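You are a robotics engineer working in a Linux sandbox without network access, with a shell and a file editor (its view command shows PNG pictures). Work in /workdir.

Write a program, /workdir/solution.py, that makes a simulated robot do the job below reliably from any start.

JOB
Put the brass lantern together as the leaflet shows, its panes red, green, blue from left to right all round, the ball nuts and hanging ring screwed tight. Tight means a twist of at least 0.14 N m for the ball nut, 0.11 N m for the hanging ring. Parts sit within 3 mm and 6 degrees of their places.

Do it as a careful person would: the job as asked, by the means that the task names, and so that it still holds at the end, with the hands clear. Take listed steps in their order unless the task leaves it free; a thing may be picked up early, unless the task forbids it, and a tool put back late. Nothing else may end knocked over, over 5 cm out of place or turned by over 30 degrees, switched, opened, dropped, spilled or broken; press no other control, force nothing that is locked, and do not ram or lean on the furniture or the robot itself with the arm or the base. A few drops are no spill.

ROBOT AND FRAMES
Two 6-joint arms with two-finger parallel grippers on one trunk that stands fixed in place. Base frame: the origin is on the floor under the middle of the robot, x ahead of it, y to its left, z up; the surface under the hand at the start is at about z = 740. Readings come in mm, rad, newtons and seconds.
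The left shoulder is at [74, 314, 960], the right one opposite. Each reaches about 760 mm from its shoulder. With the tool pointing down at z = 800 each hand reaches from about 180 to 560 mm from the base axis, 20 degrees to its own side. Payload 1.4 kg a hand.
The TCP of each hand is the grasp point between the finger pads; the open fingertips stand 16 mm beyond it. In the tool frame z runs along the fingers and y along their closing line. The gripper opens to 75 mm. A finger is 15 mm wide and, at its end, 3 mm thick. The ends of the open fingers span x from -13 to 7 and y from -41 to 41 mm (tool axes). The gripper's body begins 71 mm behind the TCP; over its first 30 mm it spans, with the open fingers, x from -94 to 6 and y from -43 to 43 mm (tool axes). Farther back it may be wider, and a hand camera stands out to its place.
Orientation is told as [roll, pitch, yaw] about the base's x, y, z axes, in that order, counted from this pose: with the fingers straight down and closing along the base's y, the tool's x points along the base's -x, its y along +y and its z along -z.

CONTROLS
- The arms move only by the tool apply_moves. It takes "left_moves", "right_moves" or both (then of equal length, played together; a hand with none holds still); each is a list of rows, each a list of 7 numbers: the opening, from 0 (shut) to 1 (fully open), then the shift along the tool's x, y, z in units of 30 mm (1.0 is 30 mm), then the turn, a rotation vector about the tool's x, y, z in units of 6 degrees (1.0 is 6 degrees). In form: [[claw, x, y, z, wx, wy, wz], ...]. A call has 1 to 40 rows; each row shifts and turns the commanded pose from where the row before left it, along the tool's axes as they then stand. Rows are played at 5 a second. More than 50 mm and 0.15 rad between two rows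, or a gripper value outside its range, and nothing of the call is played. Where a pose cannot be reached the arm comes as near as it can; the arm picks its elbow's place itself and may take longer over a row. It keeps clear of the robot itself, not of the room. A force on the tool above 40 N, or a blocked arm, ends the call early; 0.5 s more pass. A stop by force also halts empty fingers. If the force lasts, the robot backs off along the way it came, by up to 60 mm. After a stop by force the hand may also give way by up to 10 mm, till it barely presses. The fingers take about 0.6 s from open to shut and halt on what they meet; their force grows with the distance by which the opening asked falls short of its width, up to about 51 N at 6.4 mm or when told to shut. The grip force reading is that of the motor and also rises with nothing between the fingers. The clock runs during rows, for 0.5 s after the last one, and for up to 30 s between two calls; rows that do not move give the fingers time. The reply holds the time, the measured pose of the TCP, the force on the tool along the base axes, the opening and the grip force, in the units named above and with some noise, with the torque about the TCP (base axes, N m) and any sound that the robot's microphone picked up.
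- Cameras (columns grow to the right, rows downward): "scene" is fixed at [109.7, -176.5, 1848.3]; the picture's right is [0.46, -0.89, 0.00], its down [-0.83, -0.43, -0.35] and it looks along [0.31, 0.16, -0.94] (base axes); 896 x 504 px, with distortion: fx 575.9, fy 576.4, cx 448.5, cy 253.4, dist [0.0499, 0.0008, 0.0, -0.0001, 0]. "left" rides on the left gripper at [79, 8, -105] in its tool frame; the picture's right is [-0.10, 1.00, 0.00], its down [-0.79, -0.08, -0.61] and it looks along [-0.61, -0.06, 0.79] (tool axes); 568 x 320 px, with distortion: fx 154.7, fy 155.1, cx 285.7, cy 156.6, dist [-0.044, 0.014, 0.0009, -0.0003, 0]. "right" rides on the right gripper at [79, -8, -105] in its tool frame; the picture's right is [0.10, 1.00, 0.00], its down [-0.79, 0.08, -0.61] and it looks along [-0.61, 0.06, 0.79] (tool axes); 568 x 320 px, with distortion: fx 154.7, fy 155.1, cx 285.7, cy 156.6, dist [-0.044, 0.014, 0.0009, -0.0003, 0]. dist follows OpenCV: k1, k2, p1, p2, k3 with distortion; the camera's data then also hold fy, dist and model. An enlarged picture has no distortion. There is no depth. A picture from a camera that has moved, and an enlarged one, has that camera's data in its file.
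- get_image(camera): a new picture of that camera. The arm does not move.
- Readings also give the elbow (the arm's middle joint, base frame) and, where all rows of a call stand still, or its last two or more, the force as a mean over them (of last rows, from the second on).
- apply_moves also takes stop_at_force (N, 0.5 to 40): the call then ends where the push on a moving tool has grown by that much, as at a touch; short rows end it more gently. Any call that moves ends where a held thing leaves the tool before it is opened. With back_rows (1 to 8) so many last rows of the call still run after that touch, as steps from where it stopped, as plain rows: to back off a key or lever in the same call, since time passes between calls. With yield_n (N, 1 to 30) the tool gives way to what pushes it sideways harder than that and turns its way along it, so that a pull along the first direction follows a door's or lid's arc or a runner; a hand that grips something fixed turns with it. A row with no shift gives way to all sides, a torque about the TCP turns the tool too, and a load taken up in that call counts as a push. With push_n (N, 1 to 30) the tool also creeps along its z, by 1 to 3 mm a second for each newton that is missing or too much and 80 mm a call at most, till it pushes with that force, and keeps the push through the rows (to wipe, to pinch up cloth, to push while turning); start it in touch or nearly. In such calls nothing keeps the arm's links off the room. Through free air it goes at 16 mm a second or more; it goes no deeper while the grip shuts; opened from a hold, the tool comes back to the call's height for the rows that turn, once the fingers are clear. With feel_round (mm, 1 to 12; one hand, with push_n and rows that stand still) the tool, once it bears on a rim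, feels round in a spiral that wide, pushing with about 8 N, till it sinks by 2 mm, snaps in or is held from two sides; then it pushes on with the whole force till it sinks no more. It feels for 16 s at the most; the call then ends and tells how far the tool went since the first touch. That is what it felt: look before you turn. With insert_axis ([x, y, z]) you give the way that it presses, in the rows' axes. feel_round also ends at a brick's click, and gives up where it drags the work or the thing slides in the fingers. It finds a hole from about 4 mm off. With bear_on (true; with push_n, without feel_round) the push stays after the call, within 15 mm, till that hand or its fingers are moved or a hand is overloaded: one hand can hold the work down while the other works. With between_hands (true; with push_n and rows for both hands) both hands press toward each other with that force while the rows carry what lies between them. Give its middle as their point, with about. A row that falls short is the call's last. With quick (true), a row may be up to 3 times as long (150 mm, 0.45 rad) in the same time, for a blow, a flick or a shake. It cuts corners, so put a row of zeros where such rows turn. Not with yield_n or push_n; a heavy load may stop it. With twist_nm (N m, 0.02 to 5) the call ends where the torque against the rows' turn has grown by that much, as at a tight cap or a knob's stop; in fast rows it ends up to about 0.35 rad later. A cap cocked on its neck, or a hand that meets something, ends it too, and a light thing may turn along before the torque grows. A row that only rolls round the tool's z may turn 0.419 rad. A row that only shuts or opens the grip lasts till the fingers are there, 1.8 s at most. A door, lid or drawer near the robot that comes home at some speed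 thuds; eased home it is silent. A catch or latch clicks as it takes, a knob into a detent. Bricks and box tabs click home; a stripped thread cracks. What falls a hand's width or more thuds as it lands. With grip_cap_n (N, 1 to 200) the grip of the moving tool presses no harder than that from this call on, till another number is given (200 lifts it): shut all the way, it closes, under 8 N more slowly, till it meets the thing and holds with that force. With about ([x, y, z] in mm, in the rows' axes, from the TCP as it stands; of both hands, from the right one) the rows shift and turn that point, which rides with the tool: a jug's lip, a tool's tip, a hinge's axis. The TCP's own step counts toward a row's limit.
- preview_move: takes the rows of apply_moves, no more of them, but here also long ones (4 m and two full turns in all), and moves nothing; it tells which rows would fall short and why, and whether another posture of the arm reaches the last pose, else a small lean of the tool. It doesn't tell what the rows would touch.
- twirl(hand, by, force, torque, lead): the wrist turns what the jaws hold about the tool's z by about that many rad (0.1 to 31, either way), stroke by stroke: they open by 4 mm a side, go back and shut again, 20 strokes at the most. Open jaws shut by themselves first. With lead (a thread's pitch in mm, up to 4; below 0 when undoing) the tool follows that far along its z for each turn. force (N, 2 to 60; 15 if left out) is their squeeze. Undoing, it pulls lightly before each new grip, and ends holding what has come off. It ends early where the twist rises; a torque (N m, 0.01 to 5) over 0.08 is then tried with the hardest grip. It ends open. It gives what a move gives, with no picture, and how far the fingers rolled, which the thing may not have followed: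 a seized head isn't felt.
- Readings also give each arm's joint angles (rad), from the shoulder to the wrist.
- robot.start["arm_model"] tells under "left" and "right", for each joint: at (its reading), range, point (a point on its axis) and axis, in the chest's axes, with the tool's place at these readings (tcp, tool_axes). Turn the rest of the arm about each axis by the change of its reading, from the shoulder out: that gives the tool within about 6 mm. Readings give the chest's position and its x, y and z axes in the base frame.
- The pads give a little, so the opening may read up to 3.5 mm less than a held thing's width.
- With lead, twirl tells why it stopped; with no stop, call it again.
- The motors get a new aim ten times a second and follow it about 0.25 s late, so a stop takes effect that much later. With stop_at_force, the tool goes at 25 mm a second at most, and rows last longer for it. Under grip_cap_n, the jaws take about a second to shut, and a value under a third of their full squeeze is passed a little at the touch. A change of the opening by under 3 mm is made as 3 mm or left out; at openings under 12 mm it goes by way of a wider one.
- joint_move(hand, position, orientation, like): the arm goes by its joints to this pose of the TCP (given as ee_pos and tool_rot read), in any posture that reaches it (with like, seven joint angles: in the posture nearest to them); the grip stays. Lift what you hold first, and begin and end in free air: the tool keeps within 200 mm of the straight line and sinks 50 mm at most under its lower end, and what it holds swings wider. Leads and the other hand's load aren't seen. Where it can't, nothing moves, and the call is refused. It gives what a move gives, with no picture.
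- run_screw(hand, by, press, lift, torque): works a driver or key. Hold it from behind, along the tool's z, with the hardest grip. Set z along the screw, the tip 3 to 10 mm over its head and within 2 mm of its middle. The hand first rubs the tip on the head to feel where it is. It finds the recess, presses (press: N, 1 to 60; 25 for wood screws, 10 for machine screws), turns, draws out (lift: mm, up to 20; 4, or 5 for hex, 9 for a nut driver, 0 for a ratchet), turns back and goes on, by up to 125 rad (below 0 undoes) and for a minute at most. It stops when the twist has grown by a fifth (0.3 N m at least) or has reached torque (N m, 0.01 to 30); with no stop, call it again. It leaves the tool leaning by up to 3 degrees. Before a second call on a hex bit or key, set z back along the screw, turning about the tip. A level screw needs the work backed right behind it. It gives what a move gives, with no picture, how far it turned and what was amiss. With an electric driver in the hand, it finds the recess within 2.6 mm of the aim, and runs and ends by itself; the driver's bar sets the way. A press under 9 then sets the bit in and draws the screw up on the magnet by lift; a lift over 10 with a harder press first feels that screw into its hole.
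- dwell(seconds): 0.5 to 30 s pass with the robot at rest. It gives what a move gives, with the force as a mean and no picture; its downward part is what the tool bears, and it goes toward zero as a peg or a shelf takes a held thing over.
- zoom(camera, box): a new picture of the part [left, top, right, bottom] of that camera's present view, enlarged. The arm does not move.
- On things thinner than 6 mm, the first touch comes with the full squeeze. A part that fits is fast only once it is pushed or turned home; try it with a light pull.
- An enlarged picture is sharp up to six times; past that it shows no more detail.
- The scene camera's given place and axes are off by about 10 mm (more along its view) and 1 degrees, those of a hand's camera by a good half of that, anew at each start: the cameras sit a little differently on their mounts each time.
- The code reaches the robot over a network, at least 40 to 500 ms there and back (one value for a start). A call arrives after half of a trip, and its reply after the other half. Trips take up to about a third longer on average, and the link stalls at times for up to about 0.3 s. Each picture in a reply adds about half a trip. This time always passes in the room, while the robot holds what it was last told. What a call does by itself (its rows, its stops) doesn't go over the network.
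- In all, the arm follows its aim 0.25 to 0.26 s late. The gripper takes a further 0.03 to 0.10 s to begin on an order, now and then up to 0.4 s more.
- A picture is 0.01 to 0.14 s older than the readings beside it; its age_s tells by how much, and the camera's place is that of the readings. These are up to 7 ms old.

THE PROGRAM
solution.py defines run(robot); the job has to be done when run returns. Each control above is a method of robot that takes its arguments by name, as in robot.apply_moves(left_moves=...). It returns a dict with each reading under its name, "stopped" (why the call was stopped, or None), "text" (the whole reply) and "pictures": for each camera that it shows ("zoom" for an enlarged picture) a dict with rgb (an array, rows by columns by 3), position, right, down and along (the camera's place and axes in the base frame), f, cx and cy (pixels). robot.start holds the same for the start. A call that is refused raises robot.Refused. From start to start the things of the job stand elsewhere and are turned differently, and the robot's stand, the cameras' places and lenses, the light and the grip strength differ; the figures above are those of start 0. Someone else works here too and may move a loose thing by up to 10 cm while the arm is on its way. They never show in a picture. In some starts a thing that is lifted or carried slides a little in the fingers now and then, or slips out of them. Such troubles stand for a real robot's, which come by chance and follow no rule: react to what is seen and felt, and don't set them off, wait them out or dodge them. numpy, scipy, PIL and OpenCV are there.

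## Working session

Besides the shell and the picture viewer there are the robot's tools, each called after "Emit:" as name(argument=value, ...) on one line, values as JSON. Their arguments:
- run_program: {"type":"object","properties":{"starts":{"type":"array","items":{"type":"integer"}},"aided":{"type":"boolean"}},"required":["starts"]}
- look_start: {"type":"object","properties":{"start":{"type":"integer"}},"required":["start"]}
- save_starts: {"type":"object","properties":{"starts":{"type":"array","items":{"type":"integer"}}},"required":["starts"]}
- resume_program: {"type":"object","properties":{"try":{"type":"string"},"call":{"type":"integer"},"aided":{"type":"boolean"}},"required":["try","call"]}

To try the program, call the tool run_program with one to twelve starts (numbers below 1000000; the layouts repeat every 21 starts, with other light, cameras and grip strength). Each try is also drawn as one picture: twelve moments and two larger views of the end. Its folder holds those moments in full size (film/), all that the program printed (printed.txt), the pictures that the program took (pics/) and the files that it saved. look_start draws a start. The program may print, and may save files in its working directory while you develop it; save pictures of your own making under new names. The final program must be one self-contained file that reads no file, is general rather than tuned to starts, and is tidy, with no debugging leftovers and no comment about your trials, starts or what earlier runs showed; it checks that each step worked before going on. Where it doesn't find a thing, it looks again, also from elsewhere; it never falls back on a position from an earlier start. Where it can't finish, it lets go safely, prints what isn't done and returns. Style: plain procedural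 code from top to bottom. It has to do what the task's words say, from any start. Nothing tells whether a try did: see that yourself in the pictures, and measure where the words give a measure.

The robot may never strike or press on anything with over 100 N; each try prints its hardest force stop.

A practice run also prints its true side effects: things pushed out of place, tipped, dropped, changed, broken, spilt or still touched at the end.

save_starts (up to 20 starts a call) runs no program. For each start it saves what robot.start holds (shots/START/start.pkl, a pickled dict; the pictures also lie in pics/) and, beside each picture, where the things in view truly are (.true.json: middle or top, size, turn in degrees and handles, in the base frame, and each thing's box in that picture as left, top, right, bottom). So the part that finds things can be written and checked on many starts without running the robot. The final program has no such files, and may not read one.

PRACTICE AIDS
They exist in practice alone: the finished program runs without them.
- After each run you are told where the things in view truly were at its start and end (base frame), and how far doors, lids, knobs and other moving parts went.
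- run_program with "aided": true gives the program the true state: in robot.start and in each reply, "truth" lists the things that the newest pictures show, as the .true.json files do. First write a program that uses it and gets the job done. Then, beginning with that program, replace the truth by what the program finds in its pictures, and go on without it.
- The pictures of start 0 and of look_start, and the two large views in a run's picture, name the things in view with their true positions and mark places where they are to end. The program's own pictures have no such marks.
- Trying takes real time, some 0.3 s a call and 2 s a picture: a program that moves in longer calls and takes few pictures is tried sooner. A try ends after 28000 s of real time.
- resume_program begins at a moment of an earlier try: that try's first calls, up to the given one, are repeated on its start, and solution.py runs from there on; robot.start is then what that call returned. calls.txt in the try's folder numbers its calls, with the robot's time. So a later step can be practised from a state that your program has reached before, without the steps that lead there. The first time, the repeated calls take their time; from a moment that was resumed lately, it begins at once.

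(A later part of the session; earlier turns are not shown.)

```bash
cd /workdir; cat dev/src/30_arm.py dev/src/40_plan.py
```

```text
# ---------------------------------------------------------------- the arms

LOWEST = np.array([-2.5, -0.4, 0.55, -1.46, 0.3, -1.98])
HIGHEST = np.array([2.9, 1.98, 2.9, 1.47, 2.85, 1.98])
FOREARM = np.hypot(245, 60)


def shoulder(hand):
    return shift(60, 300 * SIDE[hand], 960)


def links(hand, q):
    """Poses of the forearm, the wrist and the tool of the ideal arm at joint angles q."""
    side, q = SIDE[hand], np.moveaxis(q, -1, 0)
    upper = shoulder(hand) @ spin(Z, -side * q[0]) @ shift(20) @ spin(Y, q[1])
    forearm = upper @ shift(z=264) @ spin(Y, q[2] - PI / 2)
    wrist = forearm @ shift(245, 0, 60) @ spin(Y, q[3] - PI / 2)
    tool = wrist @ shift(z=-74) @ spin(X, side * (q[4] - PI / 2)) @ spin(Z, side * q[5]) @ shift(-44, 0, -166.3) @ DOWN
    return forearm, wrist, tool


def ideal_joints(hand, tool):
    """Joint angles of the ideal arm for tool poses. Out of reach, the elbow comes out beyond its end."""
    side = SIDE[hand]
    centre = (inv(shoulder(hand)) @ tool @ shift(-44, 0, -166.3))[..., :3, 3]
    heading = heading_of(centre)
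    local = spin(Z, -heading) @ tool
    pitch = np.arctan2(-local[..., 0, 2], -local[..., 2, 2])
    lean = np.arcsin(np.clip(local[..., 1, 2], -1, 1))
    out = np.hypot(centre[..., 0], centre[..., 1]) - 20 + 74 * np.sin(pitch)
    up = centre[..., 2] + 74 * np.cos(pitch)
    bend = np.arccos(np.clip((out ** 2 + up ** 2 - 264 ** 2 - FOREARM ** 2) / (2 * 264 * FOREARM), -1, 1))
    lift = np.arctan2(out, up) - np.arctan2(FOREARM * np.sin(bend), 264 + FOREARM * np.cos(bend))
    elbow = bend + np.arctan2(60, 245)
    roll = heading_of((spin(X, -lean) @ spin(Y, -pitch) @ local @ DOWN)[..., :3, 0])
    return np.stack([-side * heading, lift, elbow, pitch + PI - lift - elbow, PI / 2 + side * lean, side * roll], -1)


def stand(hand, errors):
    """How far the arm's foot is off. The errors are six each for the joints, the foot and the camera."""
    return shoulder(hand) @ twist(errors[6:12]) @ inv(shoulder(hand))


def true_links(hand, q, errors=None):
    errors = arms[hand]['errors'] if errors is None else errors
    return stand(hand, errors) @ np.array(links(hand, q + errors[:6]))


def joints_for(hand, tool):
    """The joint readings at which the tool truly has this pose."""
    errors = arms[hand]['errors']
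    return ideal_joints(hand, inv(stand(hand, errors)) @ tool) - errors[:6]


def leeway(q):
    """How far the joints are from their ends."""
    return np.minimum(q - LOWEST, HIGHEST - q).min(-1)


def read_pose(hand):
    roll, pitch, yaw = job['readings'][hand + '_tool_rot']
    return at(job['readings'][hand + '_ee_pos']) @ spin(Z, yaw) @ spin(Y, pitch) @ spin(X, roll) @ DOWN


def read_joints(hand):
    return ideal_joints(hand, read_pose(hand))


def tool_pose(hand):
    return true_links(hand, read_joints(hand))[2]


def goal_pose(hand):
    return true_links(hand, arms[hand]['goal'])[2]


def gap(hand):
    return job['readings'][hand + '_grip_width']


def call(control, **arguments):
    reply = getattr(job['robot'], control)(**arguments)
    if 'left_ee_pos' in reply:
        job['readings'] = reply
    return reply


def restart(hand):
    """After a call that moved the command by itself: takes the arm's place as its command."""
    arms[hand].update(goal=read_joints(hand), trim=np.zeros(6), aim=read_pose(hand))


def take_up_slack(hand):
    """Makes the next moves count from where the arm is, whatever sag and friction hold it off its goal."""
    arm, q = arms[hand], read_joints(hand)
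    arm.update(goal=q, trim=np.clip(arm['trim'] + arm['goal'] - q, -0.12, 0.12))


def play(hand, goals, **options):
    """Plays one row for each set of joint angles. Tells whether all were played in full."""
    arm = arms[hand]
    for first in range(0, len(goals), 40):
        batch = np.array(goals[first:first + 40])
        aims = links(hand, batch + arm['trim'])[2]
        steps = untwist(inv(np.concatenate([[arm['aim']], aims[:-1]])) @ aims) / np.repeat([30, 6 * DEG], 3)
        rows = [[arm['opening'] / 75, *step] for step in steps.round(6).tolist()]
        reply = call('apply_moves', **{hand + '_moves': rows}, **options)
        arm.update(goal=batch[-1], aim=aims[-1])
        if reply['stopped'] or 'short' in reply['text']:
            restart(hand)
            return False
    return True


def paced(hand, path, pace):
    """Rows along a fine path of joint angles, eased at both ends; a pace of 1 is full speed."""
    tools = links(hand, path)[2]
    steps = untwist(inv(tools[:-1]) @ tools[1:])
    effort = np.max([norm(steps[:, :3], axis=1) / 45, norm(steps[:, 3:], axis=1) / 0.135,
                     abs(np.diff(path, axis=0)).max(1) / 0.2], 0)
    length = np.r_[0, np.cumsum(effort)]
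    count = int(length[-1] / pace) + (3 if length[-1] > pace / 2 else 1)
    speeds = np.minimum(np.minimum(np.arange(count) + 1, count - np.arange(count)) / 2, 1)
    marks = np.cumsum(speeds) / speeds.sum() * length[-1]
    return list(np.stack([np.interp(marks, length, joint) for joint in path.T], 1))


def glide(hand, *poses, pace=0.3, **options):
    """Moves the tool along straight lines through the poses."""
    goals, start = [], goal_pose(hand)
    for pose in poses:
        path = joints_for(hand, between(start, pose, np.linspace(0, 1, 30)))
        if leeway(path).min() < -0.1:
            return False
        goals, start = goals + paced(hand, path, pace), pose
    return play(hand, goals, **options)


def settle(hand, pose, tolerance=0.9):
    """Corrects the command until the readings have the tool at the pose."""
    for _ in range(3):
        if norm(tool_pose(hand)[:3, 3] - pose[:3, 3]) < tolerance:
            break
        take_up_slack(hand)
        glide(hand, pose)


def set_fingers(hand, opening, **options):
    arms[hand]['opening'] = float(np.clip(opening, 0, 75))
    play(hand, [arms[hand]['goal']], **options)


# ---------------------------------------------------------------- keeping clear

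def other(hand):
    return 'left' if hand == 'right' else 'right'


def placed(blocks, pose):
    blocks = np.array(blocks)
    blocks[:, :16] = (blocks[:, :16].reshape(-1, 4, 4) @ inv(pose)).reshape(-1, 16)
    return list(blocks)


def pose_of(part):
    """Parts that are built in ride with the frame."""
    return job['frame']['pose'] @ part['seat'] if 'seat' in part else part['pose']


def obstacles(hand, ignore=(), other_arm=True):
    """The robot's trunk and other arm, the room, and all parts that are known and not in this hand."""
    blocks = [block(300, 520, 0, 872, shift(-128)), block(200, 200, 0, 1400, shift(-150)),
              drum(105, -900, 40, shoulder(hand)), drum(105, -900, 290, shoulder(other(hand)))] + job['room']
    if other_arm:
        forearm, wrist, tool = true_links(other(hand), arms[other(hand)]['goal'])
        blocks += [block(185, 55, -20, 115, forearm @ shift(120)), drum(55, -120, 50, wrist),
                   block(65, 70, -200, -35, tool @ shift(-44)), block(40, 55, -35, 30, tool @ shift(-20)),
                   block(55, 30, -145, -90, tool @ shift(55))]
    for part in job['parts']:
        if not any(part is skipped for skipped in (*ignore, arms[hand]['part'])):
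            blocks += placed(BLOCKS[part['kind']], pose_of(part))
    return np.array(blocks)


def distance_to(blocks, points):
    """Distance from each point to the nearest block."""
    flat = points.reshape(-1, 3).astype(np.float32)
    low, high = flat.min(0), flat.max(0)
    nearest = np.full(len(flat), 200, np.float32)
    for row in blocks.astype(np.float32):
        pose, half, radius = row[:16].reshape(4, 4), row[16:19], row[19]
        span = abs(pose[:3, :3]) @ (high - low) / 2
        if (abs(pose[:3, :3] @ (low + high) / 2 + pose[:3, 3]) - span - half).max() > 90:
            continue
        x, y, z = abs(pose[:3, :3] @ flat.T + pose[:3, 3:]) - (half - (radius, radius, 0))[:, None].astype(np.float32)
        flank = np.hypot(np.maximum(x, 0), np.maximum(y, 0)) + np.minimum(np.maximum(x, y), 0) - radius
        outside = np.hypot(np.maximum(flank, 0), np.maximum(z, 0))
        nearest = np.minimum(nearest, outside + np.minimum(np.maximum(flank, z), 0))
    return nearest.reshape(points.shape[:-1])


def clearance(hand, q, blocks, opening, load=None, ground=TABLE):
    """Least distance from the arm at joint angles q to the blocks and the ground. Fingertips may brush the ground."""
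    forearm, wrist, tool = true_links(hand, q)
    fingers = FINGER_POINTS + Y * opening / 2
    hand_points = np.vstack([fingers, fingers * (1, -1, 1)] + ([] if load is None else [load]) + [BODY_BALLS[:, :3]])
    points = np.concatenate([apply(tool, hand_points), apply(wrist, [(0, 0, 0), (0, 0, -40)]),
                             apply(forearm, [(x, 0, 55) for x in (0, 60, 120, 180)])], -2)
    radii = np.r_[np.zeros(len(hand_points) - len(BODY_BALLS)), BODY_BALLS[:, 3], [40] * 6]
    heights = points[..., 2] - ground + np.where(radii > 0, -5, 5)
    return (np.minimum(distance_to(blocks, points), heights) - radii).min(-1)


def load_points(hand):
    """Points of the held part, in the tool's axes."""
    part = arms[hand]['part']
    if part is None:
        return None
    corners = np.unique(MODELS[part['kind']]['faces'].reshape(-1, 3).round(1), axis=0)
    return apply(inv(part['grip']), corners[::len(corners) // 50 + 1])


def penalties(hand, routes, opening, blocks, margin=3.0, wanted=12.0, ground=TABLE, load=None):
    """What each route (a row of tool poses) costs for being near a joint's end or an obstacle; inf if it can't be."""
    q = joints_for(hand, routes)
    room = leeway(q).min(1)
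    costs = np.full(len(routes), np.inf)
    possible = np.flatnonzero((room > 0) & (abs(np.diff(q, axis=1)).max((1, 2), initial=0) < 1.6))
    for first in range(0, len(possible), 100):
        batch = possible[first:first + 100]
        clear = clearance(hand, q[batch], blocks, opening, load, ground).min(1)
        tight = np.clip(wanted - clear, 0, None) / (wanted - margin) + 4 * np.clip(0.15 - room[batch], 0, None)
        costs[batch] = np.where(clear < margin, np.inf, tight)
    return costs


def plan(hand, end):
    """Corners of a clear path in joint space from the arm's goal to the end, or None."""
    arm, blocks, load = arms[hand], obstacles(hand), load_points(hand)
    ends = np.array([arm['goal'], end])
    places = true_links(hand, ends)[2][:, :3, 3]
    spare = clearance(hand, ends, blocks, gap(hand), load)

    def is_clear(a, b):
        path = np.linspace(a, b, int(abs(b - a) @ (22, 20, 16, 12, 10, 7)) + 3)
        away = norm(true_links(hand, path)[2][:, None, :3, 3] - places, axis=2)
        needed = np.minimum((np.minimum(spare, 25) - 3 + 0.1 * away).min(1), 22)
        return (clearance(hand, path, blocks, gap(hand), load) > needed).all()

    if is_clear(*ends):
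        return list(ends)
    random = np.random.default_rng(0)
    stops = ends[0] + random.uniform(-0.1, 1.1, (600, 1)) * (ends[1] - ends[0])
    stops += random.normal(size=(600, 6)) * random.uniform(0.1, 0.7, (600, 1))
    stops = stops[leeway(stops) > 0]
    stops = stops[clearance(hand, stops, blocks, gap(hand), load) > 30]
    stops = stops[np.argsort(norm(stops[:, None] - ends, axis=2).sum(1))][:120]
    reached = [], []
    for stop in stops:
        sides = [is_clear(tip, stop) for tip in ends]
        if all(sides):
            return [ends[0], stop, ends[1]]
        if any(sides):
            reached[sides.index(True)].append(stop)
    pairs = sorted(((a, b) for a in reached[0] for b in reached[1]), key=lambda pair: norm(pair[0] - pair[1]))
    return next(([ends[0], a, b, ends[1]] for a, b in pairs[:120] if is_clear(a, b)), None)


def travel(hand, pose):
    """Brings the tool to the pose along a clear path. Tells whether it got there."""
    arm, end = arms[hand], joints_for(hand, pose)
    corners = plan(hand, end)
    if corners is None:
        return False
    pace = 0.9 if arm['part'] is None else 0.6
    goals = [q for a, b in zip(corners, corners[1:]) for q in paced(hand, np.linspace(a, b, 40), pace)]
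    if arm['part'] is None and abs(arm['trim']).max() < 0.02:
        arm['trim'] = np.zeros(6)
    return play(hand, goals)
```

```bash
cd /workdir; cat dev/src/50_vision.py dev/src/60_find.py
```

```text
# ---------------------------------------------------------------- pictures

def camera_pose(hand, q, errors=None):
    errors = arms[hand]['errors'] if errors is None else errors
    return true_links(hand, q, errors)[2] @ arms[hand]['mount'] @ twist(errors[12:])


def lens_of(picture):
    return np.array([[picture['f'], 0, picture['cx']], [0, picture.get('fy') or picture['f'], picture['cy']], [0, 0, 1]])


def project(lens, local):
    return local[..., :2] / np.maximum(local[..., 2:], 1e-3) * np.diag(lens)[:2] + lens[:2, 2]


def tints_of(rgb):
    """Log ratios of red to green and of green to blue."""
    logs = np.log(cv2.GaussianBlur(rgb.astype(np.float32), (0, 0), 1.0) + 6)
    return logs[..., :2] - logs[..., 1:]


def above(values, level):
    return np.clip((values - level) / 0.16 + 0.5, 0, 1)


def make_view(hand, picture):
    """A picture made ready for fitting: its edge features, colour masks and what the grippers hide."""
    logs = np.log(cv2.GaussianBlur(picture['rgb'].astype(np.float32), (0, 0), 0.7) + 25)
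    tints = tints_of(picture['rgb']) - arms[hand]['wood']
    red, yellow = tints[..., 0], tints[..., 1]
    masks = {'brass': above(yellow, 0.2) * above(red, -0.15), 'pink': above(red, 0.12) * above(-yellow, 0.24),
             'red': above(red - 0.3 * yellow, 0.13) * above(-yellow, -0.15) * above(yellow, -0.45),
             'green': above(0.5 * yellow - red, 0.16) * above(yellow, -0.3) * above(-red, 0.1),
             'blue': above(-yellow, 0.42) * above(-red, 0.05)}
    blinds = []
    for owner in SIDE:
        tool, half = tool_pose(owner), gap(owner) / 2
        finger = FINGER_BLIND['faces'] + Y * half
        faces = np.concatenate([finger, finger[:, ::-1] * (1, -1, 1), BODY_BLIND['faces']])
        blinds.append(apply(tool, faces))
    q = read_joints(hand)
    view = {'hand': hand, 'q': q, 'camera': camera_pose(hand, q), 'lens': lens_of(picture), 'tints': tints,
            'features': 2 * logs - logs.mean(2, keepdims=True), 'blinds': np.concatenate(blinds)}
    seen = 1 - cover(view, view['blinds'])
    view['masks'] = {name: ((mask - 0.5) * seen).astype(np.float32) for name, mask in masks.items()}
    return view


def cover(view, faces):
    """Mask of the pixels that the faces cover."""
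    mask = np.zeros(view['tints'].shape[:2], np.uint8)
    local = apply(inv(view['camera']), faces)
    for corners in project(view['lens'], local[local[..., 2].min(1) > 10]):
        cv2.fillConvexPoly(mask, corners.round().astype(np.int32), 1)
    return mask


def snap(hand, target, radius):
    """An enlarged view that holds a ball of this radius round the target."""
    whole = arms[hand]['picture']
    size = np.array(whole['rgb'].shape[1::-1], float)
    local = apply(inv(camera_pose(hand, read_joints(hand))), [target])
    middle = cv2.projectPoints(local, np.zeros(3), np.zeros(3), lens_of(whole), np.array(whole['dist'], float))[0].ravel()
    half = size * np.clip(whole['f'] * radius * norm(local) / local[0, 2] ** 2 / size[1], 1 / 12, 0.49)
    middle = np.clip(middle, half, size - half)
    reply = call('zoom', camera=hand, box=np.r_[middle - half, middle + half].tolist())
    return make_view(hand, reply['pictures']['zoom'])


def pointing(direction):
    """Turn(s) that take z into the direction."""
    return spin(unit(np.cross(Z, direction)), np.arccos(np.clip(direction[..., 2], -1, 1)))


def take_viewpoint(hand, target, distance, side, spread=0.35, unlike=(), margin=20.0, ignore=(), keep_off=()):
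    """Moves the camera to about that distance and side of the target, with the fingers out of the way."""
    random, count = job['random'], 2500
    sides = unit(unit(np.asarray(side, float)) + random.normal(size=(count, 3)) * spread)
    distances = distance * random.uniform(0.9, 1.35, count)
    rays = unit(np.c_[random.uniform(-0.38, -0.24, count), random.uniform(-0.4, 0.4, count), np.ones(count)])
    eyes = target + sides * distances[:, None]
    tools = at(eyes) @ pointing(-sides) @ spin(Z, random.uniform(-PI, PI, count)) @ inv(pointing(rays))
    tools = tools @ at(-arms[hand]['mount'][:3, 3])
    q = joints_for(hand, tools)
    costs = norm(sides - unit(np.asarray(side, float)), axis=1) * 0.5 / spread + 2 * distances / distance
    costs += 0.4 * abs(q - arms[hand]['goal']).max(1)
    if len(unlike):
        costs -= 3 * norm((q[:, None] - unlike) * (1, 1, 1, 1, 1, 0.6), axis=2).min(1)
    sight = target + sides[:, None] * np.linspace(25, 0.7 * distance, 7)[:, None]
    costs += np.clip(15 - distance_to(obstacles(hand, ignore), sight).min(1), 0, 25) / 10
    blocks = np.array([*obstacles(hand), *keep_off])
    crowded = distance_to(blocks, apply(tools, [(0, 0, 0), (85, 0, -118), (-44, 0, -110)])).min(1) < margin + 20
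    best = np.argsort(costs + 100 * (leeway(q) < 0) + 10 * crowded)[:300]
    tools, q = tools[best], q[best]
    costs = costs[best] + penalties(hand, tools[:, None], gap(hand), blocks, margin, margin + 10, load=load_points(hand))
    for _ in range(4):
        if costs.min() < np.inf and travel(hand, tools[costs.argmin()]):
            return True
        costs += 3 * (norm(q - q[costs.argmin()], axis=1) < 0.5)
    return False


# ---------------------------------------------------------------- fitting models to pictures

def hidden(points, faces):
    """Which points lie behind one of the faces; both are given in the camera's axes."""
    volume = (faces[:, 0] * np.cross(faces[:, 1], faces[:, 2])).sum(1)
    facing = (volume < -1e-6) & (faces[..., 2].max(1) > 0)
    faces, volume = faces[facing], volume[facing, None]
    points = (points - 0.6 * unit(points)).astype(np.float32)
    a, b, c = (points @ (np.cross(faces[:, k - 1], faces[:, k]) / volume).T.astype(np.float32) for k in range(3))
    return ((np.minimum(np.minimum(a, b), c) > 0) & (a + b + c > 1)).any(1)


def outline(model, pose, spacing, creases=True):
    """Points along the edges that the model shows at this pose in the camera's axes, and their directions."""
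    facing = (model['normals'] * (inv(pose)[:3, 3] - model['edges'][:, :1])).sum(2) > 0
    edges = apply(pose, model['edges'][(facing[:, 0] != facing[:, 1]) | (model['sharp'] & facing.all(1) & creases)])
    spans = edges[:, 1] - edges[:, 0]
    marks = np.r_[0, np.cumsum(norm(np.cross(spans, unit(edges[:, 0])), axis=1) + 1e-9)]
    spots = np.arange(spacing / 2, marks[-1], spacing)
    index = np.searchsorted(marks, spots, 'right') - 1
    shares = (spots - marks[index]) / np.diff(marks)[index]
    return edges[index, 0] + spans[index] * shares[:, None], spans[index]


def sample(image, pixels):
    pixels = pixels.astype(np.float32)
    return cv2.remap(image, pixels[..., 0], pixels[..., 1], cv2.INTER_LINEAR)


def probes(view, part, pose, inset):
    """Points of the part's body, points just inside its silhouette and points just outside, in its own axes."""
    model, local = GLASS if part['kind'] == 'pane' else MODELS[part['kind']], inv(view['camera']) @ pose
    points, spans = outline(model, local, SIZE[part['kind']] / 9, creases=False)
    steps = inset * unit(np.cross(points, spans))
    faces = apply(local, model['faces'])
    left, right = hidden(9 * (points + steps), faces), hidden(9 * (points - steps), faces)
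    steps *= np.where(left, 1, -1)[:, None]
    inner, outer = (apply(inv(local), (points + sign * steps)[left != right]) for sign in (1, -1))
    middles = model['faces'].mean(1)
    areas = np.cumsum(norm(np.cross(*np.diff(model['faces'], axis=1).swapaxes(0, 1)), axis=1))
    return middles[np.searchsorted(areas, np.linspace(0.02, 0.98, 16) * areas[-1])], inner, outer


def mask_mean(view, part, poses, points):
    pixels = project(view['lens'], apply(inv(view['camera']) @ poses, points))
    return sample(view['masks'][part['colour']], pixels).mean(-1) if len(points) else np.zeros(len(poses))


def contrast(view, part, poses, points):
    """How well the part's silhouette at each of the poses matches its colour in the picture, up to 1."""
    body, inner, outer = (mask_mean(view, part, poses, each) for each in points)
    return 0.4 * body + 0.7 * inner - 0.9 * outer


def scan(view, part, middle, reach, rests, step=4.0):
    """Tries the resting poses all over a disc of the table; gives the likely poses, the best first."""
    x, y = combos(*[np.arange(-reach, reach + 1, step)] * 2)
    places = at(np.c_[x + middle[0], y + middle[1], 0 * x][np.hypot(x, y) <= reach])
    found, scores = [np.zeros((0, 4, 4))], [[]]
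    for rest in rests:
        points = probes(view, part, shift(middle[0], middle[1]) @ rest, 2.5)
        poses = places[mask_mean(view, part, places, apply(rest, points[0])) > 0.15] @ rest
        if len(poses):
            score = contrast(view, part, poses, points)
            best = np.argsort(-score)[:40]
            found.append(poses[best])
            scores.append(score[best])
    return np.concatenate(found)[np.argsort(-np.concatenate(scores))]


def climb(views, part, pose, spread, rounds=7):
    """Improves the silhouette's match by ever finer random steps about the part's middle."""
    middle, score = shift(z=HEIGHT[part['kind']] / 2), 0.0
    for stage in range(rounds):
        if stage % 3 == 0:
            points = [probes(view, part, pose, 2.5 - 0.2 * stage) for view in views]
        steps = job['random'].normal(size=(200, 6)) * spread * 0.7 ** stage
        steps[0] = 0
        pivot = at((pose @ middle)[:3, 3])
        poses = pivot @ twist(steps) @ inv(pivot) @ pose
        scores = np.mean([contrast(view, part, poses, each) for view, each in zip(views, points)], 0)
        pose, score = pivot @ twist(steps[np.argsort(-scores)[:8]].mean(0)) @ inv(pivot) @ pose, scores.max()
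    return pose, score


def edge_samples(view, camera, model, pose, faces, width):
    """Visible points on the model's edges, how a push moves them across, and the picture's edges near them."""
    lens, local = view['lens'], inv(camera) @ pose
    points, spans = outline(model, local, 5 * norm(local[:3, 3]) / lens[0, 0])
    pixels = project(lens, points)
    keep = (pixels > 4).all(1) & (pixels < np.array(view['tints'].shape[1::-1]) - 5).all(1) & (points[:, 2] > 20)
    keep[keep] = ~hidden(points[keep], faces)
    points, pixels = points[keep], pixels[keep]
    if not keep.any():
        return np.zeros((0, 3)), np.zeros((0, 3)), np.zeros((0, 1)), np.zeros((0, 1))
    planes = np.cross(points, spans[keep])
    planes /= norm(planes[:, :2], axis=1, keepdims=True) + 1e-9
    across, steps = planes[:, None, :2], np.arange(-width - 2, width + 3)[:, None]
    profile = np.mean([sample(view['features'], pixels[:, None] + across * steps + along * across[..., ::-1] * (1, -1))
                       for along in (-1.5, 0, 1.5)], 0)
    slope = norm(profile[:, 2:] - profile[:, :-2], axis=2)
    before, here, after = slope[:, :-2], slope[:, 1:-1], slope[:, 2:]
    peaks = (here > before) & (here >= after) & (here > 0.05)
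    offsets = steps[2:-2, 0] + peaks * 0.5 * (before - after) / np.minimum(before - 2 * here + after, -1e-6)
    pushes = planes * lens[0, 0] / points[:, 2:] @ camera[:3, :3].T
    return apply(camera, points), pushes, offsets, peaks * here ** 2 / (here ** 2 + 0.04)


def body(model, pose, pivot, slack, turn):
    """Something to fit: it may shift by about slack and turn by about turn, in the axes of the pivot."""
    return {'model': model, 'pose': pose, 'pivot': pivot, 'sigma': np.r_[slack * np.ones(3), turn * np.ones(3)]}


def fit(views, bodies, blurs=(3, 2, 1.4, 1), shakes=None):
    """Lays the bodies' edges on those in all views. Moves the bodies, and notes how well each is borne out."""
    shakes = shakes or [0.5] * len(views)
    nodes = bodies + [body(None, view['camera'], view['camera'], shake, shake * 0.2 * DEG) for view, shake in zip(views, shakes)]
    prior = np.concatenate([node['sigma'] for node in nodes]) ** -2.0
    state = np.zeros((len(nodes), 6))
    for blur in blurs:
        poses = [node['pivot'] @ twist(six) @ inv(node['pivot']) @ node['pose'] for node, six in zip(nodes, state)]
        solids = np.concatenate([apply(pose, each['model']['faces']) for each, pose in zip(bodies, poses)])
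        terms = []
        for eye, view in enumerate(views, len(bodies)):
            faces = np.concatenate([apply(inv(poses[eye]), solids), apply(inv(view['camera']), view['blinds'])])
            for index, each in enumerate(bodies):
                points, pushes, offsets, weights = edge_samples(view, poses[eye], each['model'], poses[index], faces, int(3 * blur) + 2)
                slopes = np.zeros((len(points), len(nodes), 6))
                for node, sign in ((index, 1), (eye, -1)):
                    pivot = nodes[node]['pivot'] @ at(state[node, :3])
                    local = sign * pushes @ pivot[:3, :3]
                    slopes[:, node] = np.c_[local, np.cross(apply(inv(pivot), points), local)]
                terms.append((index, slopes.reshape(len(points), state.size), offsets, weights))
        step = np.zeros(state.size)
        for _ in range(6):
            normal, pull, support = np.diag(prior), -prior * (state.ravel() + step), [[] for _ in bodies]
            for index, slopes, offsets, weights in terms:
                misses = offsets - (slopes @ step)[:, None]
                shares = weights * np.exp(-0.5 * (misses / blur) ** 2)
                shares /= shares.sum(1, keepdims=True) + 0.25
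                normal += slopes.T @ (slopes * shares.sum(1, keepdims=True)) / (2 * blur ** 2)
                pull += slopes.T @ (shares * misses).sum(1) / (2 * blur ** 2)
                support[index].append(shares.sum(1))
            step += np.linalg.solve(normal, pull)
        state += step.reshape(-1, 6)
    for each, six, values in zip(bodies, state, support):
        each['pose'] = each['pivot'] @ twist(six) @ inv(each['pivot']) @ each['pose']
        each['score'] = sum(map(sum, values)) / (sum(map(len, values)) + 10)
        each['scores'] = [sum(value) / (len(value) + 10) for value in values]


def loose_body(kind, pose, slack=4.0, turn=5 * DEG):
    turns = turn * np.array([1, 1, 0.001 if kind in ROUND else 1])
    return body(MODELS[kind], pose, pose @ shift(z=HEIGHT[kind] / 2), slack, turns)


def with_holes_right(views, kind, pose):
    """Of the two turns that a hexagon allows, the one in which the studs or their holes show in the pictures."""
    marks, support = MARKS[kind], []
    for turned in (pose, pose @ CORNERS[1]):
        values = []
        for view in views:
            faces = apply(inv(view['camera']), np.concatenate([apply(turned, MODELS[kind]['faces']), view['blinds']]))
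            _, _, offsets, weights = edge_samples(view, view['camera'], marks, turned, faces, 4)
            values.extend((weights * (abs(offsets) < 2.5)).max(1))
        support.append(sum(values) / (len(values) + 5))
    return pose @ CORNERS[int(support[1] > support[0])]


# ---------------------------------------------------------------- calibrating the arms on the frame

ERROR_SIZES = np.r_[np.array([1.5, 1.5, 1.5, 4, 2, 1.5]) * DEG, 12, 12, 6, np.array([0.5, 0.5, 0.3]) * DEG,
                    5, 5, 5, [0.5 * DEG] * 3]
FRAME_MIDDLE = shift(z=80)


def on_table(x, y, yaw):
    return shift(x, y, TABLE) @ spin(Z, yaw)


def middle_of(part):
    return (pose_of(part) @ shift(z=HEIGHT[part['kind']] / 2))[:3, 3]


def calibrate():
    """Finds the errors of both arms, and the frame's places, that explain all sightings of the frame."""
    sightings = job['sightings']

    def misfit(values):
        errors, places = values[:36].reshape(2, 18), values[36:].reshape(-1, 3)
        misses = [errors.ravel()]
        for hand, own in zip(SIDE, errors * ERROR_SIZES):
            if sightings[hand]:
                q, seen, stage = (np.array(column) for column in zip(*sightings[hand]))
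                miss = inv(on_table(*places[stage].T) @ FRAME_MIDDLE) @ camera_pose(hand, q, own) @ seen @ FRAME_MIDDLE
                misses.append((untwist(miss) / np.repeat([0.7, 0.15 * DEG], 3)).ravel())
        return np.concatenate(misses)

    guess = np.r_[np.ravel([arms[hand]['errors'] / ERROR_SIZES for hand in SIDE]), np.ravel(job['places'])]
    values = least_squares(misfit, guess, loss='soft_l1', f_scale=2, x_scale='jac', max_nfev=25).x
    for hand, own in zip(SIDE, values[:36].reshape(2, 18)):
        arms[hand]['errors'] = own * ERROR_SIZES
    job['places'] = list(values[36:].reshape(-1, 3))
    job['frame']['pose'] = on_table(*job['places'][-1])


def match_frame(view, middle, reach, yaws):
    """The frame's pose as this view alone shows it, or None."""
    best = None
    poses = scan(view, job['frame'], middle, reach, on_table(0, 0, yaws), step=5.0)
    for pose in poses[:30:10]:
        pose, _ = climb([view], job['frame'], pose, np.r_[5, 5, 5, [2.5 * DEG] * 3], rounds=9)
        found = loose_body('frame', pose, 10.0)
        fit([view], [found], shakes=[0.01])
        if best is None or found['score'] > best['score']:
            best = found
        if best['score'] > 0.52:
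            break
    return best['pose'] if best and best['score'] > 0.42 else None


def find_frame():
    """Looks over the table with either hand until the frame shows."""
    for hand, x, y in (('left', 490, 0), ('right', 490, 0), ('left', 350, 150), ('right', 450, -250), ('left', 490, 250)) * 2:
        spot = np.array([x, y, TABLE + 60])
        if take_viewpoint(hand, spot, 380, (-0.5, 0.4 * SIDE[hand], 0.8), margin=40):
            pose = match_frame(snap(hand, spot, 230), spot, 220, around(48)[:8])
            if pose is not None:
                job['frame']['pose'], job['studs known'] = pose, False
                job['parts'][:1] = [job['frame']]
                return
        park(hand)
    raise RuntimeError('the frame was not found')


def sight_frame(hand, count):
    """Takes views of the frame from postures that differ as much as they can, and calibrates on them."""
    frame, sightings, views = job['frame'], job['sightings'][hand], []
    for _ in range(count + 4):
        if len(views) == count:
            break
        middle, known = middle_of(frame), len(sightings) >= 3
        side = unit(shoulder(hand)[:3, 3] - middle) + Z * 0.6
        if not take_viewpoint(hand, middle, 280, side, 0.6, [q for q, _, _ in sightings], 25 if known else 40, [frame]):
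            continue
        view = snap(hand, middle, 105 if known else 135)
        yaw = heading_of(frame['pose'][:3, 0])
        reach, yaws = (20, np.arange(-2, 3) * 4 * DEG) if known and views else (60, np.arange(-4, 4) * 7.5 * DEG)
        pose = match_frame(view, middle, reach, yaw + yaws)
        if pose is not None:
            sightings.append((view['q'], inv(view['camera']) @ pose, len(job['places']) - 1))
            views.append(view)
            calibrate()
    if len(views) < max(count - 2, 1):
        return False
    for view, (_, seen, _) in zip(views, sightings[-len(views):]):
        set_camera(view, frame['pose'] @ inv(seen))
    if not job['studs known']:
        turned = with_holes_right(views, 'frame', frame['pose'])
        job['places'][-1][2], job['studs known'] = heading_of(turned[:3, 0]), True
        frame['pose'] = turned
    del sightings[-len(views):]
    for view in views:
        set_camera(view, camera_pose(hand, view['q']))
        found = loose_body('frame', frame['pose'])
        fit([view], [found], shakes=[0.01])
        sightings.append((view['q'], inv(view['camera']) @ found['pose'], len(job['places']) - 1))
    calibrate()
    return True


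def set_camera(view, camera):
    view.update(camera=camera, blinds=apply(camera @ inv(view['camera']), view['blinds']))


def park(hand):
    travel(hand, shift(260, 420 * SIDE[hand], 975) @ DOWN)


def set_up(robot):
    job.update(robot=robot, readings=robot.start, parts=[], places=[], sightings={hand: [] for hand in SIDE},
               frame={'kind': 'frame', 'colour': 'brass'}, random=np.random.default_rng(0),
               room=[block(400, 900, 0, 900, shift(570)), block(200, 900, 0, 1100, shift(850))])
    job['studs known'] = False
    for hand in SIDE:
        picture = robot.start['pictures'][hand]
        camera = at(picture['position'])
        camera[:3, :3] = Rotation.from_matrix(np.c_[picture['right'], picture['down'], picture['along']]).as_matrix()
        x, y = combos(np.linspace(220, 380, 15), np.linspace(100, 500, 25) * SIDE[hand])
        pixels = project(lens_of(picture), apply(inv(camera), np.c_[x, y, 0 * x + TABLE]))
        wood = np.median(sample(tints_of(picture['rgb']), pixels[None])[0], axis=0)
        arms[hand] = {'errors': np.zeros(18), 'mount': inv(read_pose(hand)) @ camera, 'picture': picture,
                      'wood': wood, 'opening': 75.0, 'part': None}
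        restart(hand)


# ---------------------------------------------------------------- finding the loose parts

PARTS = ([('crown', 'brass'), ('dome', 'brass'), ('cup', 'brass'), ('candle', 'pink')]
         + [('pane', colour) for colour in ('red', 'green', 'blue')] * 2 + [('ring', 'brass')] + [('nut', 'brass')] * 3)
# The ways a part may rest: its tilt in degrees, its roll about its own axis, the headings to try, its lowest point.
RESTS = {
    'crown': [(0, 0, around(36)[:6], 14)],
    'dome': [(0, 0, around(24)[:4], 5)],
    'cup': [(0, 0, [0], 5)],
    'candle': [(0, 0, [0], 4), (90, 0, around(16), 4)],
    'pane': [(0, 0, around(24)[:12], 8)],
    'ring': [(0, 0, around(16)[:8], 4), (102, 90, around(24), 3), (95, 65, around(24), 1), (95, 115, around(24), 1)],
    'nut': [(0, 0, [0], 4), (88, 0, around(16), 4), (112, 0, around(16), 3)],
}


def grounded(kind, poses, level):
    """The poses, with the part's middle over the origin and its lowest point at that level."""
    corners = apply(poses, MODELS[kind]['faces'].reshape(-1, 3))
    middles = apply(poses, [Z * HEIGHT[kind] / 2])[..., 0, :]
    return shift(-middles[..., 0], -middles[..., 1], level - corners[..., 2].min(-1)) @ poses


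def rests_of(kind):
    return [grounded(kind, spin(Z, headings) @ spin(Y, tilt * DEG) @ spin(Z, roll * DEG), TABLE + level)
            for tilt, roll, headings, level in RESTS[kind]]


def mask_out(views, part):
    """Takes the pixels of a known part out of the search for others."""
    for view in views:
        seen = 1 - cv2.dilate(cover(view, apply(pose_of(part), MODELS[part['kind']]['faces'])), np.ones((3, 3)))
        for mask in view['masks'].values():
            mask *= seen


def in_sight(view, part, pose):
    """The share of the part that lies in the picture and is not masked out."""
    points = MODELS[part['kind']]['faces'].mean(1)
    pixels = project(view['lens'], apply(inv(view['camera']) @ pose, points))
    return (sample(view['masks'][part['colour']], pixels[None]) != 0).mean()


def rating(views, part, pose):
    """The part's contrast at this pose, over the views that show it; and those views."""
    shares = [in_sight(view, part, pose) for view in views]
    showing = [view for view, share in zip(views, shares) if share > 0.5]
    total = sum(contrast(view, part, pose[None], probes(view, part, pose, 2.5))[0] for view in showing)
    return total / (sum(share for share in shares if share > 0.5) + 0.3 * (len(views) > 2) + 1e-3), showing


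def match(views, part, spots, reach):
    """The pose near the spots that shows the part best in the views, and its contrast."""
    kind, step = part['kind'], 4.0 if reach > 30 else 2.0
    guesses = [(*rating(views, part, pose), pose) for rests in rests_of(kind) for view, spot in zip(views, spots)
               for pose in distinct(scan(view, part, spot, reach, rests, step), kind, 3)]
    best = 0.0, None
    for score, showing, pose in sorted(guesses, key=lambda guess: -guess[0])[:10]:
        if showing and score > best[0] - 0.4:
            pose, _ = climb(showing, part, pose, np.r_[3, 3, 3, np.array(WOBBLE.get(kind, (4, 4, 6))) * DEG])
            best = max(best, (rating(views, part, pose)[0], pose), key=lambda guess: guess[0])
    return best[::-1]


WOBBLE = {'pane': (1, 1, 5), 'crown': (2, 2, 4), 'nut': (12, 12, 12), 'ring': (12, 12, 12)}


def distinct(poses, kind, count):
    """The first poses that are not merely small shifts of earlier ones."""
    kept = []
    ends = apply(poses, [(0, 0, 0), (0, 0, HEIGHT[kind])])
    for _ in range(count):
        if len(poses):
            kept.append(poses[0])
            far = norm(ends - ends[0], axis=2).max(1) > 14
            poses, ends = poses[far], ends[far]
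    return kept


def survey(spots, side, parts):
    """Looks at the spots from that side and searches the pictures for the parts. Gives those not found."""
    views, seen = [], []
    for spot in spots:
        hand = 'left' if spot[1] > -30 else 'right'
        if arms[hand]['part'] is None and take_viewpoint(hand, spot, 350, side, 0.2):
            views.append(snap(hand, spot, 125))
            seen.append(spot)
    job['parts'] = [known for known in job['parts'] if not any(known is part for part in parts)]
    for known in job['parts']:
        mask_out(views, known)
    missing = []
    for part in parts:
        pose, score = match(views, part, seen, 190)
        if score > 0.45:
            found = loose_body(part['kind'], pose, 3.0, 3 * DEG)
            showing = rating(views, part, pose)[1]
            fit(showing, [found], shakes=[1.0] * len(showing))
            part.update(pose=found['pose'], score=found['score'])
            job['parts'].append(part)
            mask_out(views, part)
        else:
            missing.append(part)
    return missing


def find_parts(missing):
    for x, side in ((490, (-0.5, 0, 0.85)), (420, (-0.15, 0, 1)), (560, (-0.7, 0, 0.7))):
        if missing:
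            missing = survey([np.array([x, y, TABLE + 30]) for y in range(-520, 561, 135)], side, missing)
    if missing:
        raise RuntimeError('not found: ' + ', '.join(part['kind'] for part in missing))


def map_room():
    """Replaces the unknown space over the table by the rack's holders, the leaflet and what lies behind."""
    panes = [part['pose'] for part in job['parts'] if part['kind'] == 'pane']
    x, y = np.median(panes, axis=0)[:2, 3]
    leaflet = shift(x + 115, y - 550, TABLE) @ spin(Y, 22 * DEG) @ shift(100)
    job.update(holders=panes, table_edge=x - 325,
               room=[block(100, 300, 0, 330, leaflet), block(200, 900, 0, 1100, shift(x + 470))]
               + [block(23, 12, 0, 20, pose) for pose in panes])


def others_masked(view, part):
    for known in job['parts']:
        if known is not part and not any(known is arm['part'] for arm in arms.values()):
            mask_out([view], known)
    return view


def locate(hand, part):
    """Measures the part from close by, searching for it if it has moved. Gives the view."""
    kind = part['kind']
    for attempt, reach in enumerate((25, 130, 25, 200, 25, 0, 25, 25)):
        middle = middle_of(part)
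        side = unit(shoulder(hand)[:3, 3] - middle) @ spin(Z, job['random'].choice((-0.7, 0.7)))[:3, :3] + 0.5 * Z
        if not reach:
            find_parts([part])
        elif take_viewpoint(hand, middle, 165 + SIZE[kind] + 0.7 * reach, side, 0.3, ignore=[part]):
            view = others_masked(snap(hand, middle, SIZE[kind] + min(reach, 130)), part)
            pose, score = match([view], part, [middle], reach)
            if score > 0.45:
                found = loose_body(kind, pose)
                fit([view], [found], shakes=[0.01])
                part['pose'] = found['pose']
                if reach == 25 and found['score'] > 0.35:
                    return view
    raise RuntimeError('the %s could not be measured' % kind)
```

```bash
cd /workdir; cat dev/src/70_grip.py
```

```text
# ---------------------------------------------------------------- picking and putting down

# The cup is held from inside, told by a width below zero: fingers round it would not pass between the posts.
WIDTH = {'frame': 24.5, 'cup': -29, 'candle': 36, 'pane': 5, 'crown': 28.5, 'dome': 22, 'nut': 21.5, 'ring': 21.5}
SQUEEZE = {'frame': 60, 'cup': 30, 'candle': 30, 'pane': 45, 'crown': 60, 'dome': 60, 'nut': 30, 'ring': 30}
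SPARE = 18.0
# The heights over its seat at which a part is steered on the way in.
STAGES = {'cup': (136, 50, 11), 'candle': (134, 26), 'pane': (116,), 'crown': (21,), 'dome': (42, 13),
          'nut': (13,), 'ring': (13,)}


def grip_poses(point, yaw, pitch, depth):
    """Tool poses that put the fingertips that deep past the point. They close level and lean about that line."""
    return point @ spin(Z, yaw) @ spin(Y, pitch) @ DOWN @ shift(1, 0, depth - 16)


def screw_grip(yaw, height=0.0):
    return shift(z=height + 20.0) @ spin(Z, yaw) @ DOWN


def grips_on(kind):
    """The ways to hold a part for setting it in, as tool poses in its axes, and what each costs."""
    if kind == 'pane':
        yaw, pitch, offset = combos([0, PI], np.linspace(-0.7, 0.7, 15), [-4, 0, 4, 8])
        return grip_poses(shift(z=102), yaw, pitch, 8) @ shift(offset), abs(pitch) + 0.03 * abs(offset)
    if kind == 'crown':
        side, yaw, pitch = combos(np.arange(6), [-PI / 2, PI / 2], np.linspace(-0.6, 0.6, 7))
        return grip_poses(SIDES[side] @ shift(52.4, 0, 4), yaw, pitch, 6), 1.5 * abs(pitch)
    if kind in ('nut', 'ring'):
        yaw = around(24 if kind == 'nut' else 2)
        return screw_grip(yaw), 0 * yaw
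    if kind == 'cup':
        yaw = around(24)
        return grip_poses(shift(z=24), yaw, -0.25, 6) @ shift(1), 0 * yaw
    height, depth, pitches = {'candle': (57, 6, np.linspace(-0.6, 0.2, 9)), 'dome': (79, 5, np.linspace(-0.9, 0.9, 10))}[kind]
    yaw, pitch = combos(around(24), pitches)
    return grip_poses(shift(z=height), yaw, pitch, depth), 0.5 * abs(pitch)


def seats_like(kind, seat):
    """All poses in the frame that are as good as this seat."""
    return seat @ spin(Z, around({'pane': 2, 'crown': 3, 'dome': 6}.get(kind, 24)))


def within_reach(hand, seat):
    """The ring's seat, leaning toward the shoulder as little as the wrist needs at that height."""
    pose = job['frame']['pose'] @ seat
    toward = heading_of(apply(inv(pose), [shoulder(hand)[:3, 3]])[0])
    leans = shift(z=9) @ spin(Z, toward) @ spin(Y, np.arange(8) * DEG)
    fits = joints_for(hand, pose @ leans @ screw_grip(PI, 5))[:, 3] < HIGHEST[3] - 0.005
    return seat @ leans[fits.argmax()] @ spin(Z, -toward) @ shift(z=-9)


def seat_costs(hand, part, seats, grips):
    """The cost of setting the part in at each of the seats (columns) with each of the grips (rows)."""
    kind = part['kind']
    heights = shift(z=np.array([STAGES[kind][0] + 5, min(STAGES[kind][0], 25), 3]))
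    routes = (job['frame']['pose'] @ seats[:, None] @ heights) @ grips[:, None, None]
    _, first, same = np.unique(routes[:, :, 0].reshape(-1, 16).round(2) + 0.0, axis=0, return_index=True, return_inverse=True)
    blocks = obstacles(hand, [part, job['frame']] if kind == 'cup' else [part], False)
    costs = penalties(hand, routes.reshape(-1, 3, 4, 4)[first], abs(WIDTH[kind]) + 3, blocks, -1, 9)
    costs = costs[same.ravel()].reshape(len(grips), len(seats))
    if kind == 'cup':
        heading = heading_of((seats @ grips[:, None])[..., :3, 0])
        costs += np.where(np.cos(6 * heading) > 0.7, 1 - np.cos(3 * heading), np.inf)
    if kind in ('nut', 'ring'):
        costs += abs(SIDE[hand] * joints_for(hand, routes[:, :, 0])[..., 5] - 1) / 3
    return costs


def lowest_point(part):
    return apply(part['pose'], MODELS[part['kind']]['faces'].reshape(-1, 3))[:, 2].min()


def pick_costs(hand, part, grips, width, ignore=()):
    tools = part['pose'] @ grips
    routes = np.stack([tools @ shift(z=-45), tools @ shift(z=-20), tools, shift(z=35) @ tools], 1)
    ground = lowest_point(part) - (8 if part['kind'] == 'crown' else 0)
    return penalties(hand, routes, abs(width + SPARE), obstacles(hand, [part, *ignore], False), 0, 10, ground)


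def holds(hand, width):
    return max(abs(width) - 5, 0.8) < gap(hand) < abs(width) + 4


def grasp(hand, part, grip, width, views):
    """Checks the part's place once more from just before it, and shuts the fingers on it."""
    kind = part['kind']
    set_fingers(hand, abs(width + SPARE))
    if not travel(hand, part['pose'] @ grip @ shift(z=-45)):
        return False
    near = snap(hand, middle_of(part), SIZE[kind] + 20)
    found = loose_body(kind, part['pose'])
    fit([near], [found], (5, 3, 2, 1.4, 1), [0.01])
    if found['score'] < 0.3:
        return False
    fit([near] + views, [found], shakes=[0.01] + [1.5] * len(views))
    part.update(pose=found['pose'], grip=grip)
    tool = part['pose'] @ grip
    take_up_slack(hand)
    if glide(hand, tool @ shift(z=-20)):
        settle(hand, tool @ shift(z=-20))
        glide(hand, tool, pace=0.2)
        set_fingers(hand, 0 if width > 0 else 8 - width, grip_cap_n=SQUEEZE[kind])
        if holds(hand, width):
            arms[hand]['part'] = part
            return True
    let_go(hand, width + SPARE, -Z @ tool[:3, :3].T * 45)
    return False


def let_go(hand, opening, retreat):
    arms[hand]['part'] = None
    set_fingers(hand, abs(opening))
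    glide(hand, at(retreat) @ goal_pose(hand))


def lift(hand, width):
    glide(hand, shift(z=35) @ goal_pose(hand), pace=0.2)
    return still_holds(hand, width)


def still_holds(hand, width):
    """Tells whether the part is still in the fingers; if not, notes where to look for it."""
    part = arms[hand]['part']
    if holds(hand, width):
        return True
    below = (tool_pose(hand) @ inv(part['grip']))[:3, 3]
    part['pose'], arms[hand]['part'] = shift(below[0], below[1], TABLE), None
    return False


def pick_for(hand, part, seat, view):
    """Picks the part with a grip that lets it be set in. Gives None if there is no such grip."""
    kind = part['kind']
    grips, own_costs = grips_on(kind)
    for skew in np.array([0, 3, -3, 6, -6, 10, -10] if kind == 'pane' else [0]) * DEG:
        skewed = grips @ shift(z=8) @ spin(X, skew) @ shift(z=-8)
        costs = own_costs + pick_costs(hand, part, skewed, WIDTH[kind])
        best = np.argsort(costs)[:min(np.isfinite(costs).sum(), 120)]
        if len(best):
            costs = costs[best] + seat_costs(hand, part, seats_like(kind, seat), grips[best]).min(1)
            if costs.min() < np.inf:
                choice = best[costs.argmin()]
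                held = grasp(hand, part, skewed[choice], WIDTH[kind], [view])
                part['grip'] = grips[choice]
                return held and lift(hand, WIDTH[kind])
    return None


def free_spots(hand, part):
    """The places on the table before this arm that lie farthest from other things."""
    x, y = combos(job['table_edge'] + np.arange(100, 201, 25), SIDE[hand] * np.arange(100, 481, 20))
    spots = np.c_[x, y, 0 * x + TABLE]
    room = distance_to(obstacles(hand, [part], False), spots + 15 * Z)
    merit = np.minimum(room, 130) - 0.3 * abs(norm(spots[:, :2] - shoulder(hand)[:2, 3], axis=1) - 300)
    return distinct(at(spots[np.argsort(-merit)]), 'nut', 4)


def stand_up(hand, part, view):
    """Brings a part that lies or is hard to reach to a free spot, as nearly upright as the wrist can turn it."""
    kind, axis = part['kind'], part['pose'][:3, 2]
    height, width = {'ring': (32.7, 38), 'nut': (8, 21.5), 'candle': (42, 36), 'cup': (14, 45), 'dome': (79, 22)}[kind]
    if kind in ROUND and abs(axis[2]) < 0.9:
        part['pose'] = at(part['pose'][:3, 3]) @ spin(Z, heading_of(axis)) @ spin(Y, tilt_of(part['pose']))
    yaws = [-PI / 2, PI / 2] if kind == 'ring' else around(24)
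    grips = grip_poses(shift(z=height), *combos(yaws, np.arange(-2.5, 2.51, 0.1)), 5)
    tools = part['pose'] @ grips
    grips = grips[(tools[:, 2, 2] < -0.5) & (abs(tools[:, 2, 1]) < 0.45)]
    costs = pick_costs(hand, part, grips, width)
    if not np.isfinite(costs).any():
        small = [each for each in job['parts'] if each['kind'] in ('nut', 'ring') and 'seat' not in each]
        costs = pick_costs(hand, part, grips, width, small)
    costs += 6 * abs((part['pose'] @ grips)[:, 2, 1])
    grips, costs = grips[costs < np.inf], costs[costs < np.inf]
    if not len(grips):
        return False
    best = np.argsort(costs + 3 * grips[:, 2, 2])[:30]
    tips = np.array([0, -9, 9, -18, 18, -27, 27, -97, 97]) * DEG
    index, tip = combos(best, tips)
    leaning = grounded(kind, spin(grips[index, :3, 1], tip), 1.0)
    usable = (leaning @ grips[index])[:, 2, 2] < -0.4
    index, tip, leaning = index[usable], tip[usable], leaning[usable]
    choice, heading, spot = combos(np.arange(len(index)), around(12), np.arange(4))
    rests = np.array(free_spots(hand, part))[spot] @ spin(Z, heading) @ leaning[choice]
    tools = rests @ grips[index[choice]]
    costs = costs[index[choice]] + 8 * np.minimum(abs(tip[choice]), 1) + 0.1 * spot
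    routes = np.stack([shift(z=30) @ tools, tools, tools @ shift(z=-45)], 1)
    costs += penalties(hand, routes, width + SPARE, obstacles(hand, [part], False), 0, 12)
    best = costs.argmin()
    if costs[best] == np.inf or not grasp(hand, part, grips[index[choice[best]]], width, [view]) or not lift(hand, width):
        return False
    return put_down(hand, rests[best], width)


def put_down(hand, rest, width):
    part = arms[hand]['part']
    tool = rest @ part['grip']
    if not travel(hand, shift(z=30) @ tool) and holds(hand, width):
        raise RuntimeError('no way to put the %s down' % part['kind'])
    settle(hand, shift(z=30) @ tool)
    glide(hand, shift(z=-2) @ tool, pace=0.15)
    if not still_holds(hand, width):
        return False
    part['pose'] = rest
    let_go(hand, width + SPARE, -45 * tool[:3, 2])
    return True


# ---------------------------------------------------------------- bringing the frame within reach

def work_place():
    """A free spot where both hands reach over the finished lantern."""
    x, y = combos(max(285, job['table_edge'] + 80) + np.arange(0, 31, 10), np.arange(60, 121, 10))
    blocks = np.array([row for part in job['parts'] if part is not job['frame']
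                       for row in placed(BLOCKS[part['kind']], part['pose'])])
    crowding = np.clip(135 - distance_to(blocks, np.c_[x, y, 0 * x + TABLE + 15]), 0, None)
    best = (np.hypot(x - 285, y - 110) + 3 * crowding).argmin()
    return np.array([x[best], y[best], TABLE])


def pull_frame(step):
    """Slides the frame by a post, by that step or as much of it as an arm can."""
    frame, options = job['frame'], []
    post, yaw, pitch = combos(np.arange(6), [0, PI], np.linspace(-1, 1, 21))
    grips = grip_poses(CORNERS[post] @ shift(63.5, 0, 72), yaw, pitch, 12)
    trailing = 1 - (frame['pose'] @ CORNERS[post])[:, :3, 0] @ unit(step)
    for hand in SIDE:
        tools = frame['pose'] @ grips
        costs = trailing + penalties(hand, tools[:, None] @ shift(z=np.array([-45, -20, 0])), WIDTH['frame'] + SPARE,
                                     obstacles(hand, (), False), 2, 8)
        for share in (1, 0.7, 0.4):
            routes = at(np.linspace(0, 1.05 * share, 5)[:, None] * step) @ tools[:, None]
            routes = np.concatenate([routes, routes[:, -1:] @ shift(z=-50)], 1)
            total = costs + 5 * (1 - share) + penalties(hand, routes, WIDTH['frame'], obstacles(hand, [frame], False), 8, 25)
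            options.append((total.min(), hand, grips[total.argmin()], share))
    cost, hand, grip, share = min(options, key=lambda option: option[0])
    if cost == np.inf:
        raise RuntimeError('the frame cannot be reached')
    park(other(hand))
    if grasp(hand, frame, grip, WIDTH['frame'], []):
        start = tool_pose(hand)
        glide(hand, at(step * share + 10 * unit(step)) @ goal_pose(hand), pace=0.2)
        play(hand, paced(hand, np.linspace(arms[hand]['goal'], read_joints(hand), 5), 0.15))
        frame['pose'] = at((tool_pose(hand) - start)[:3, 3] * (1, 1, 0)) @ frame['pose']
        let_go(hand, WIDTH['frame'] + SPARE, -50 * start[:3, 2])
    follow_frame(hand, 1)


def follow_frame(hand, count):
    """Measures the frame anew after it has been moved."""
    for _ in range(3):
        pose = job['frame']['pose']
        job['places'].append(np.r_[pose[:2, 3], heading_of(pose[:3, 0])])
        if sight_frame(hand, count):
            return
        find_frame()
    raise RuntimeError('the frame could not be measured')


def fetch_frame():
    end = work_place()
    for _ in range(6):
        step = end - job['frame']['pose'][:3, 3]
        if norm(step) < 20:
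            break
        pull_frame(step * (1, 0, 0) if step[0] < -60 and abs(step[1]) > 30 else step)
    job['studs known'] = False
    for hand in SIDE:
        park(other(hand))
        if not sight_frame(hand, 4):
            follow_frame(hand, 4)
```

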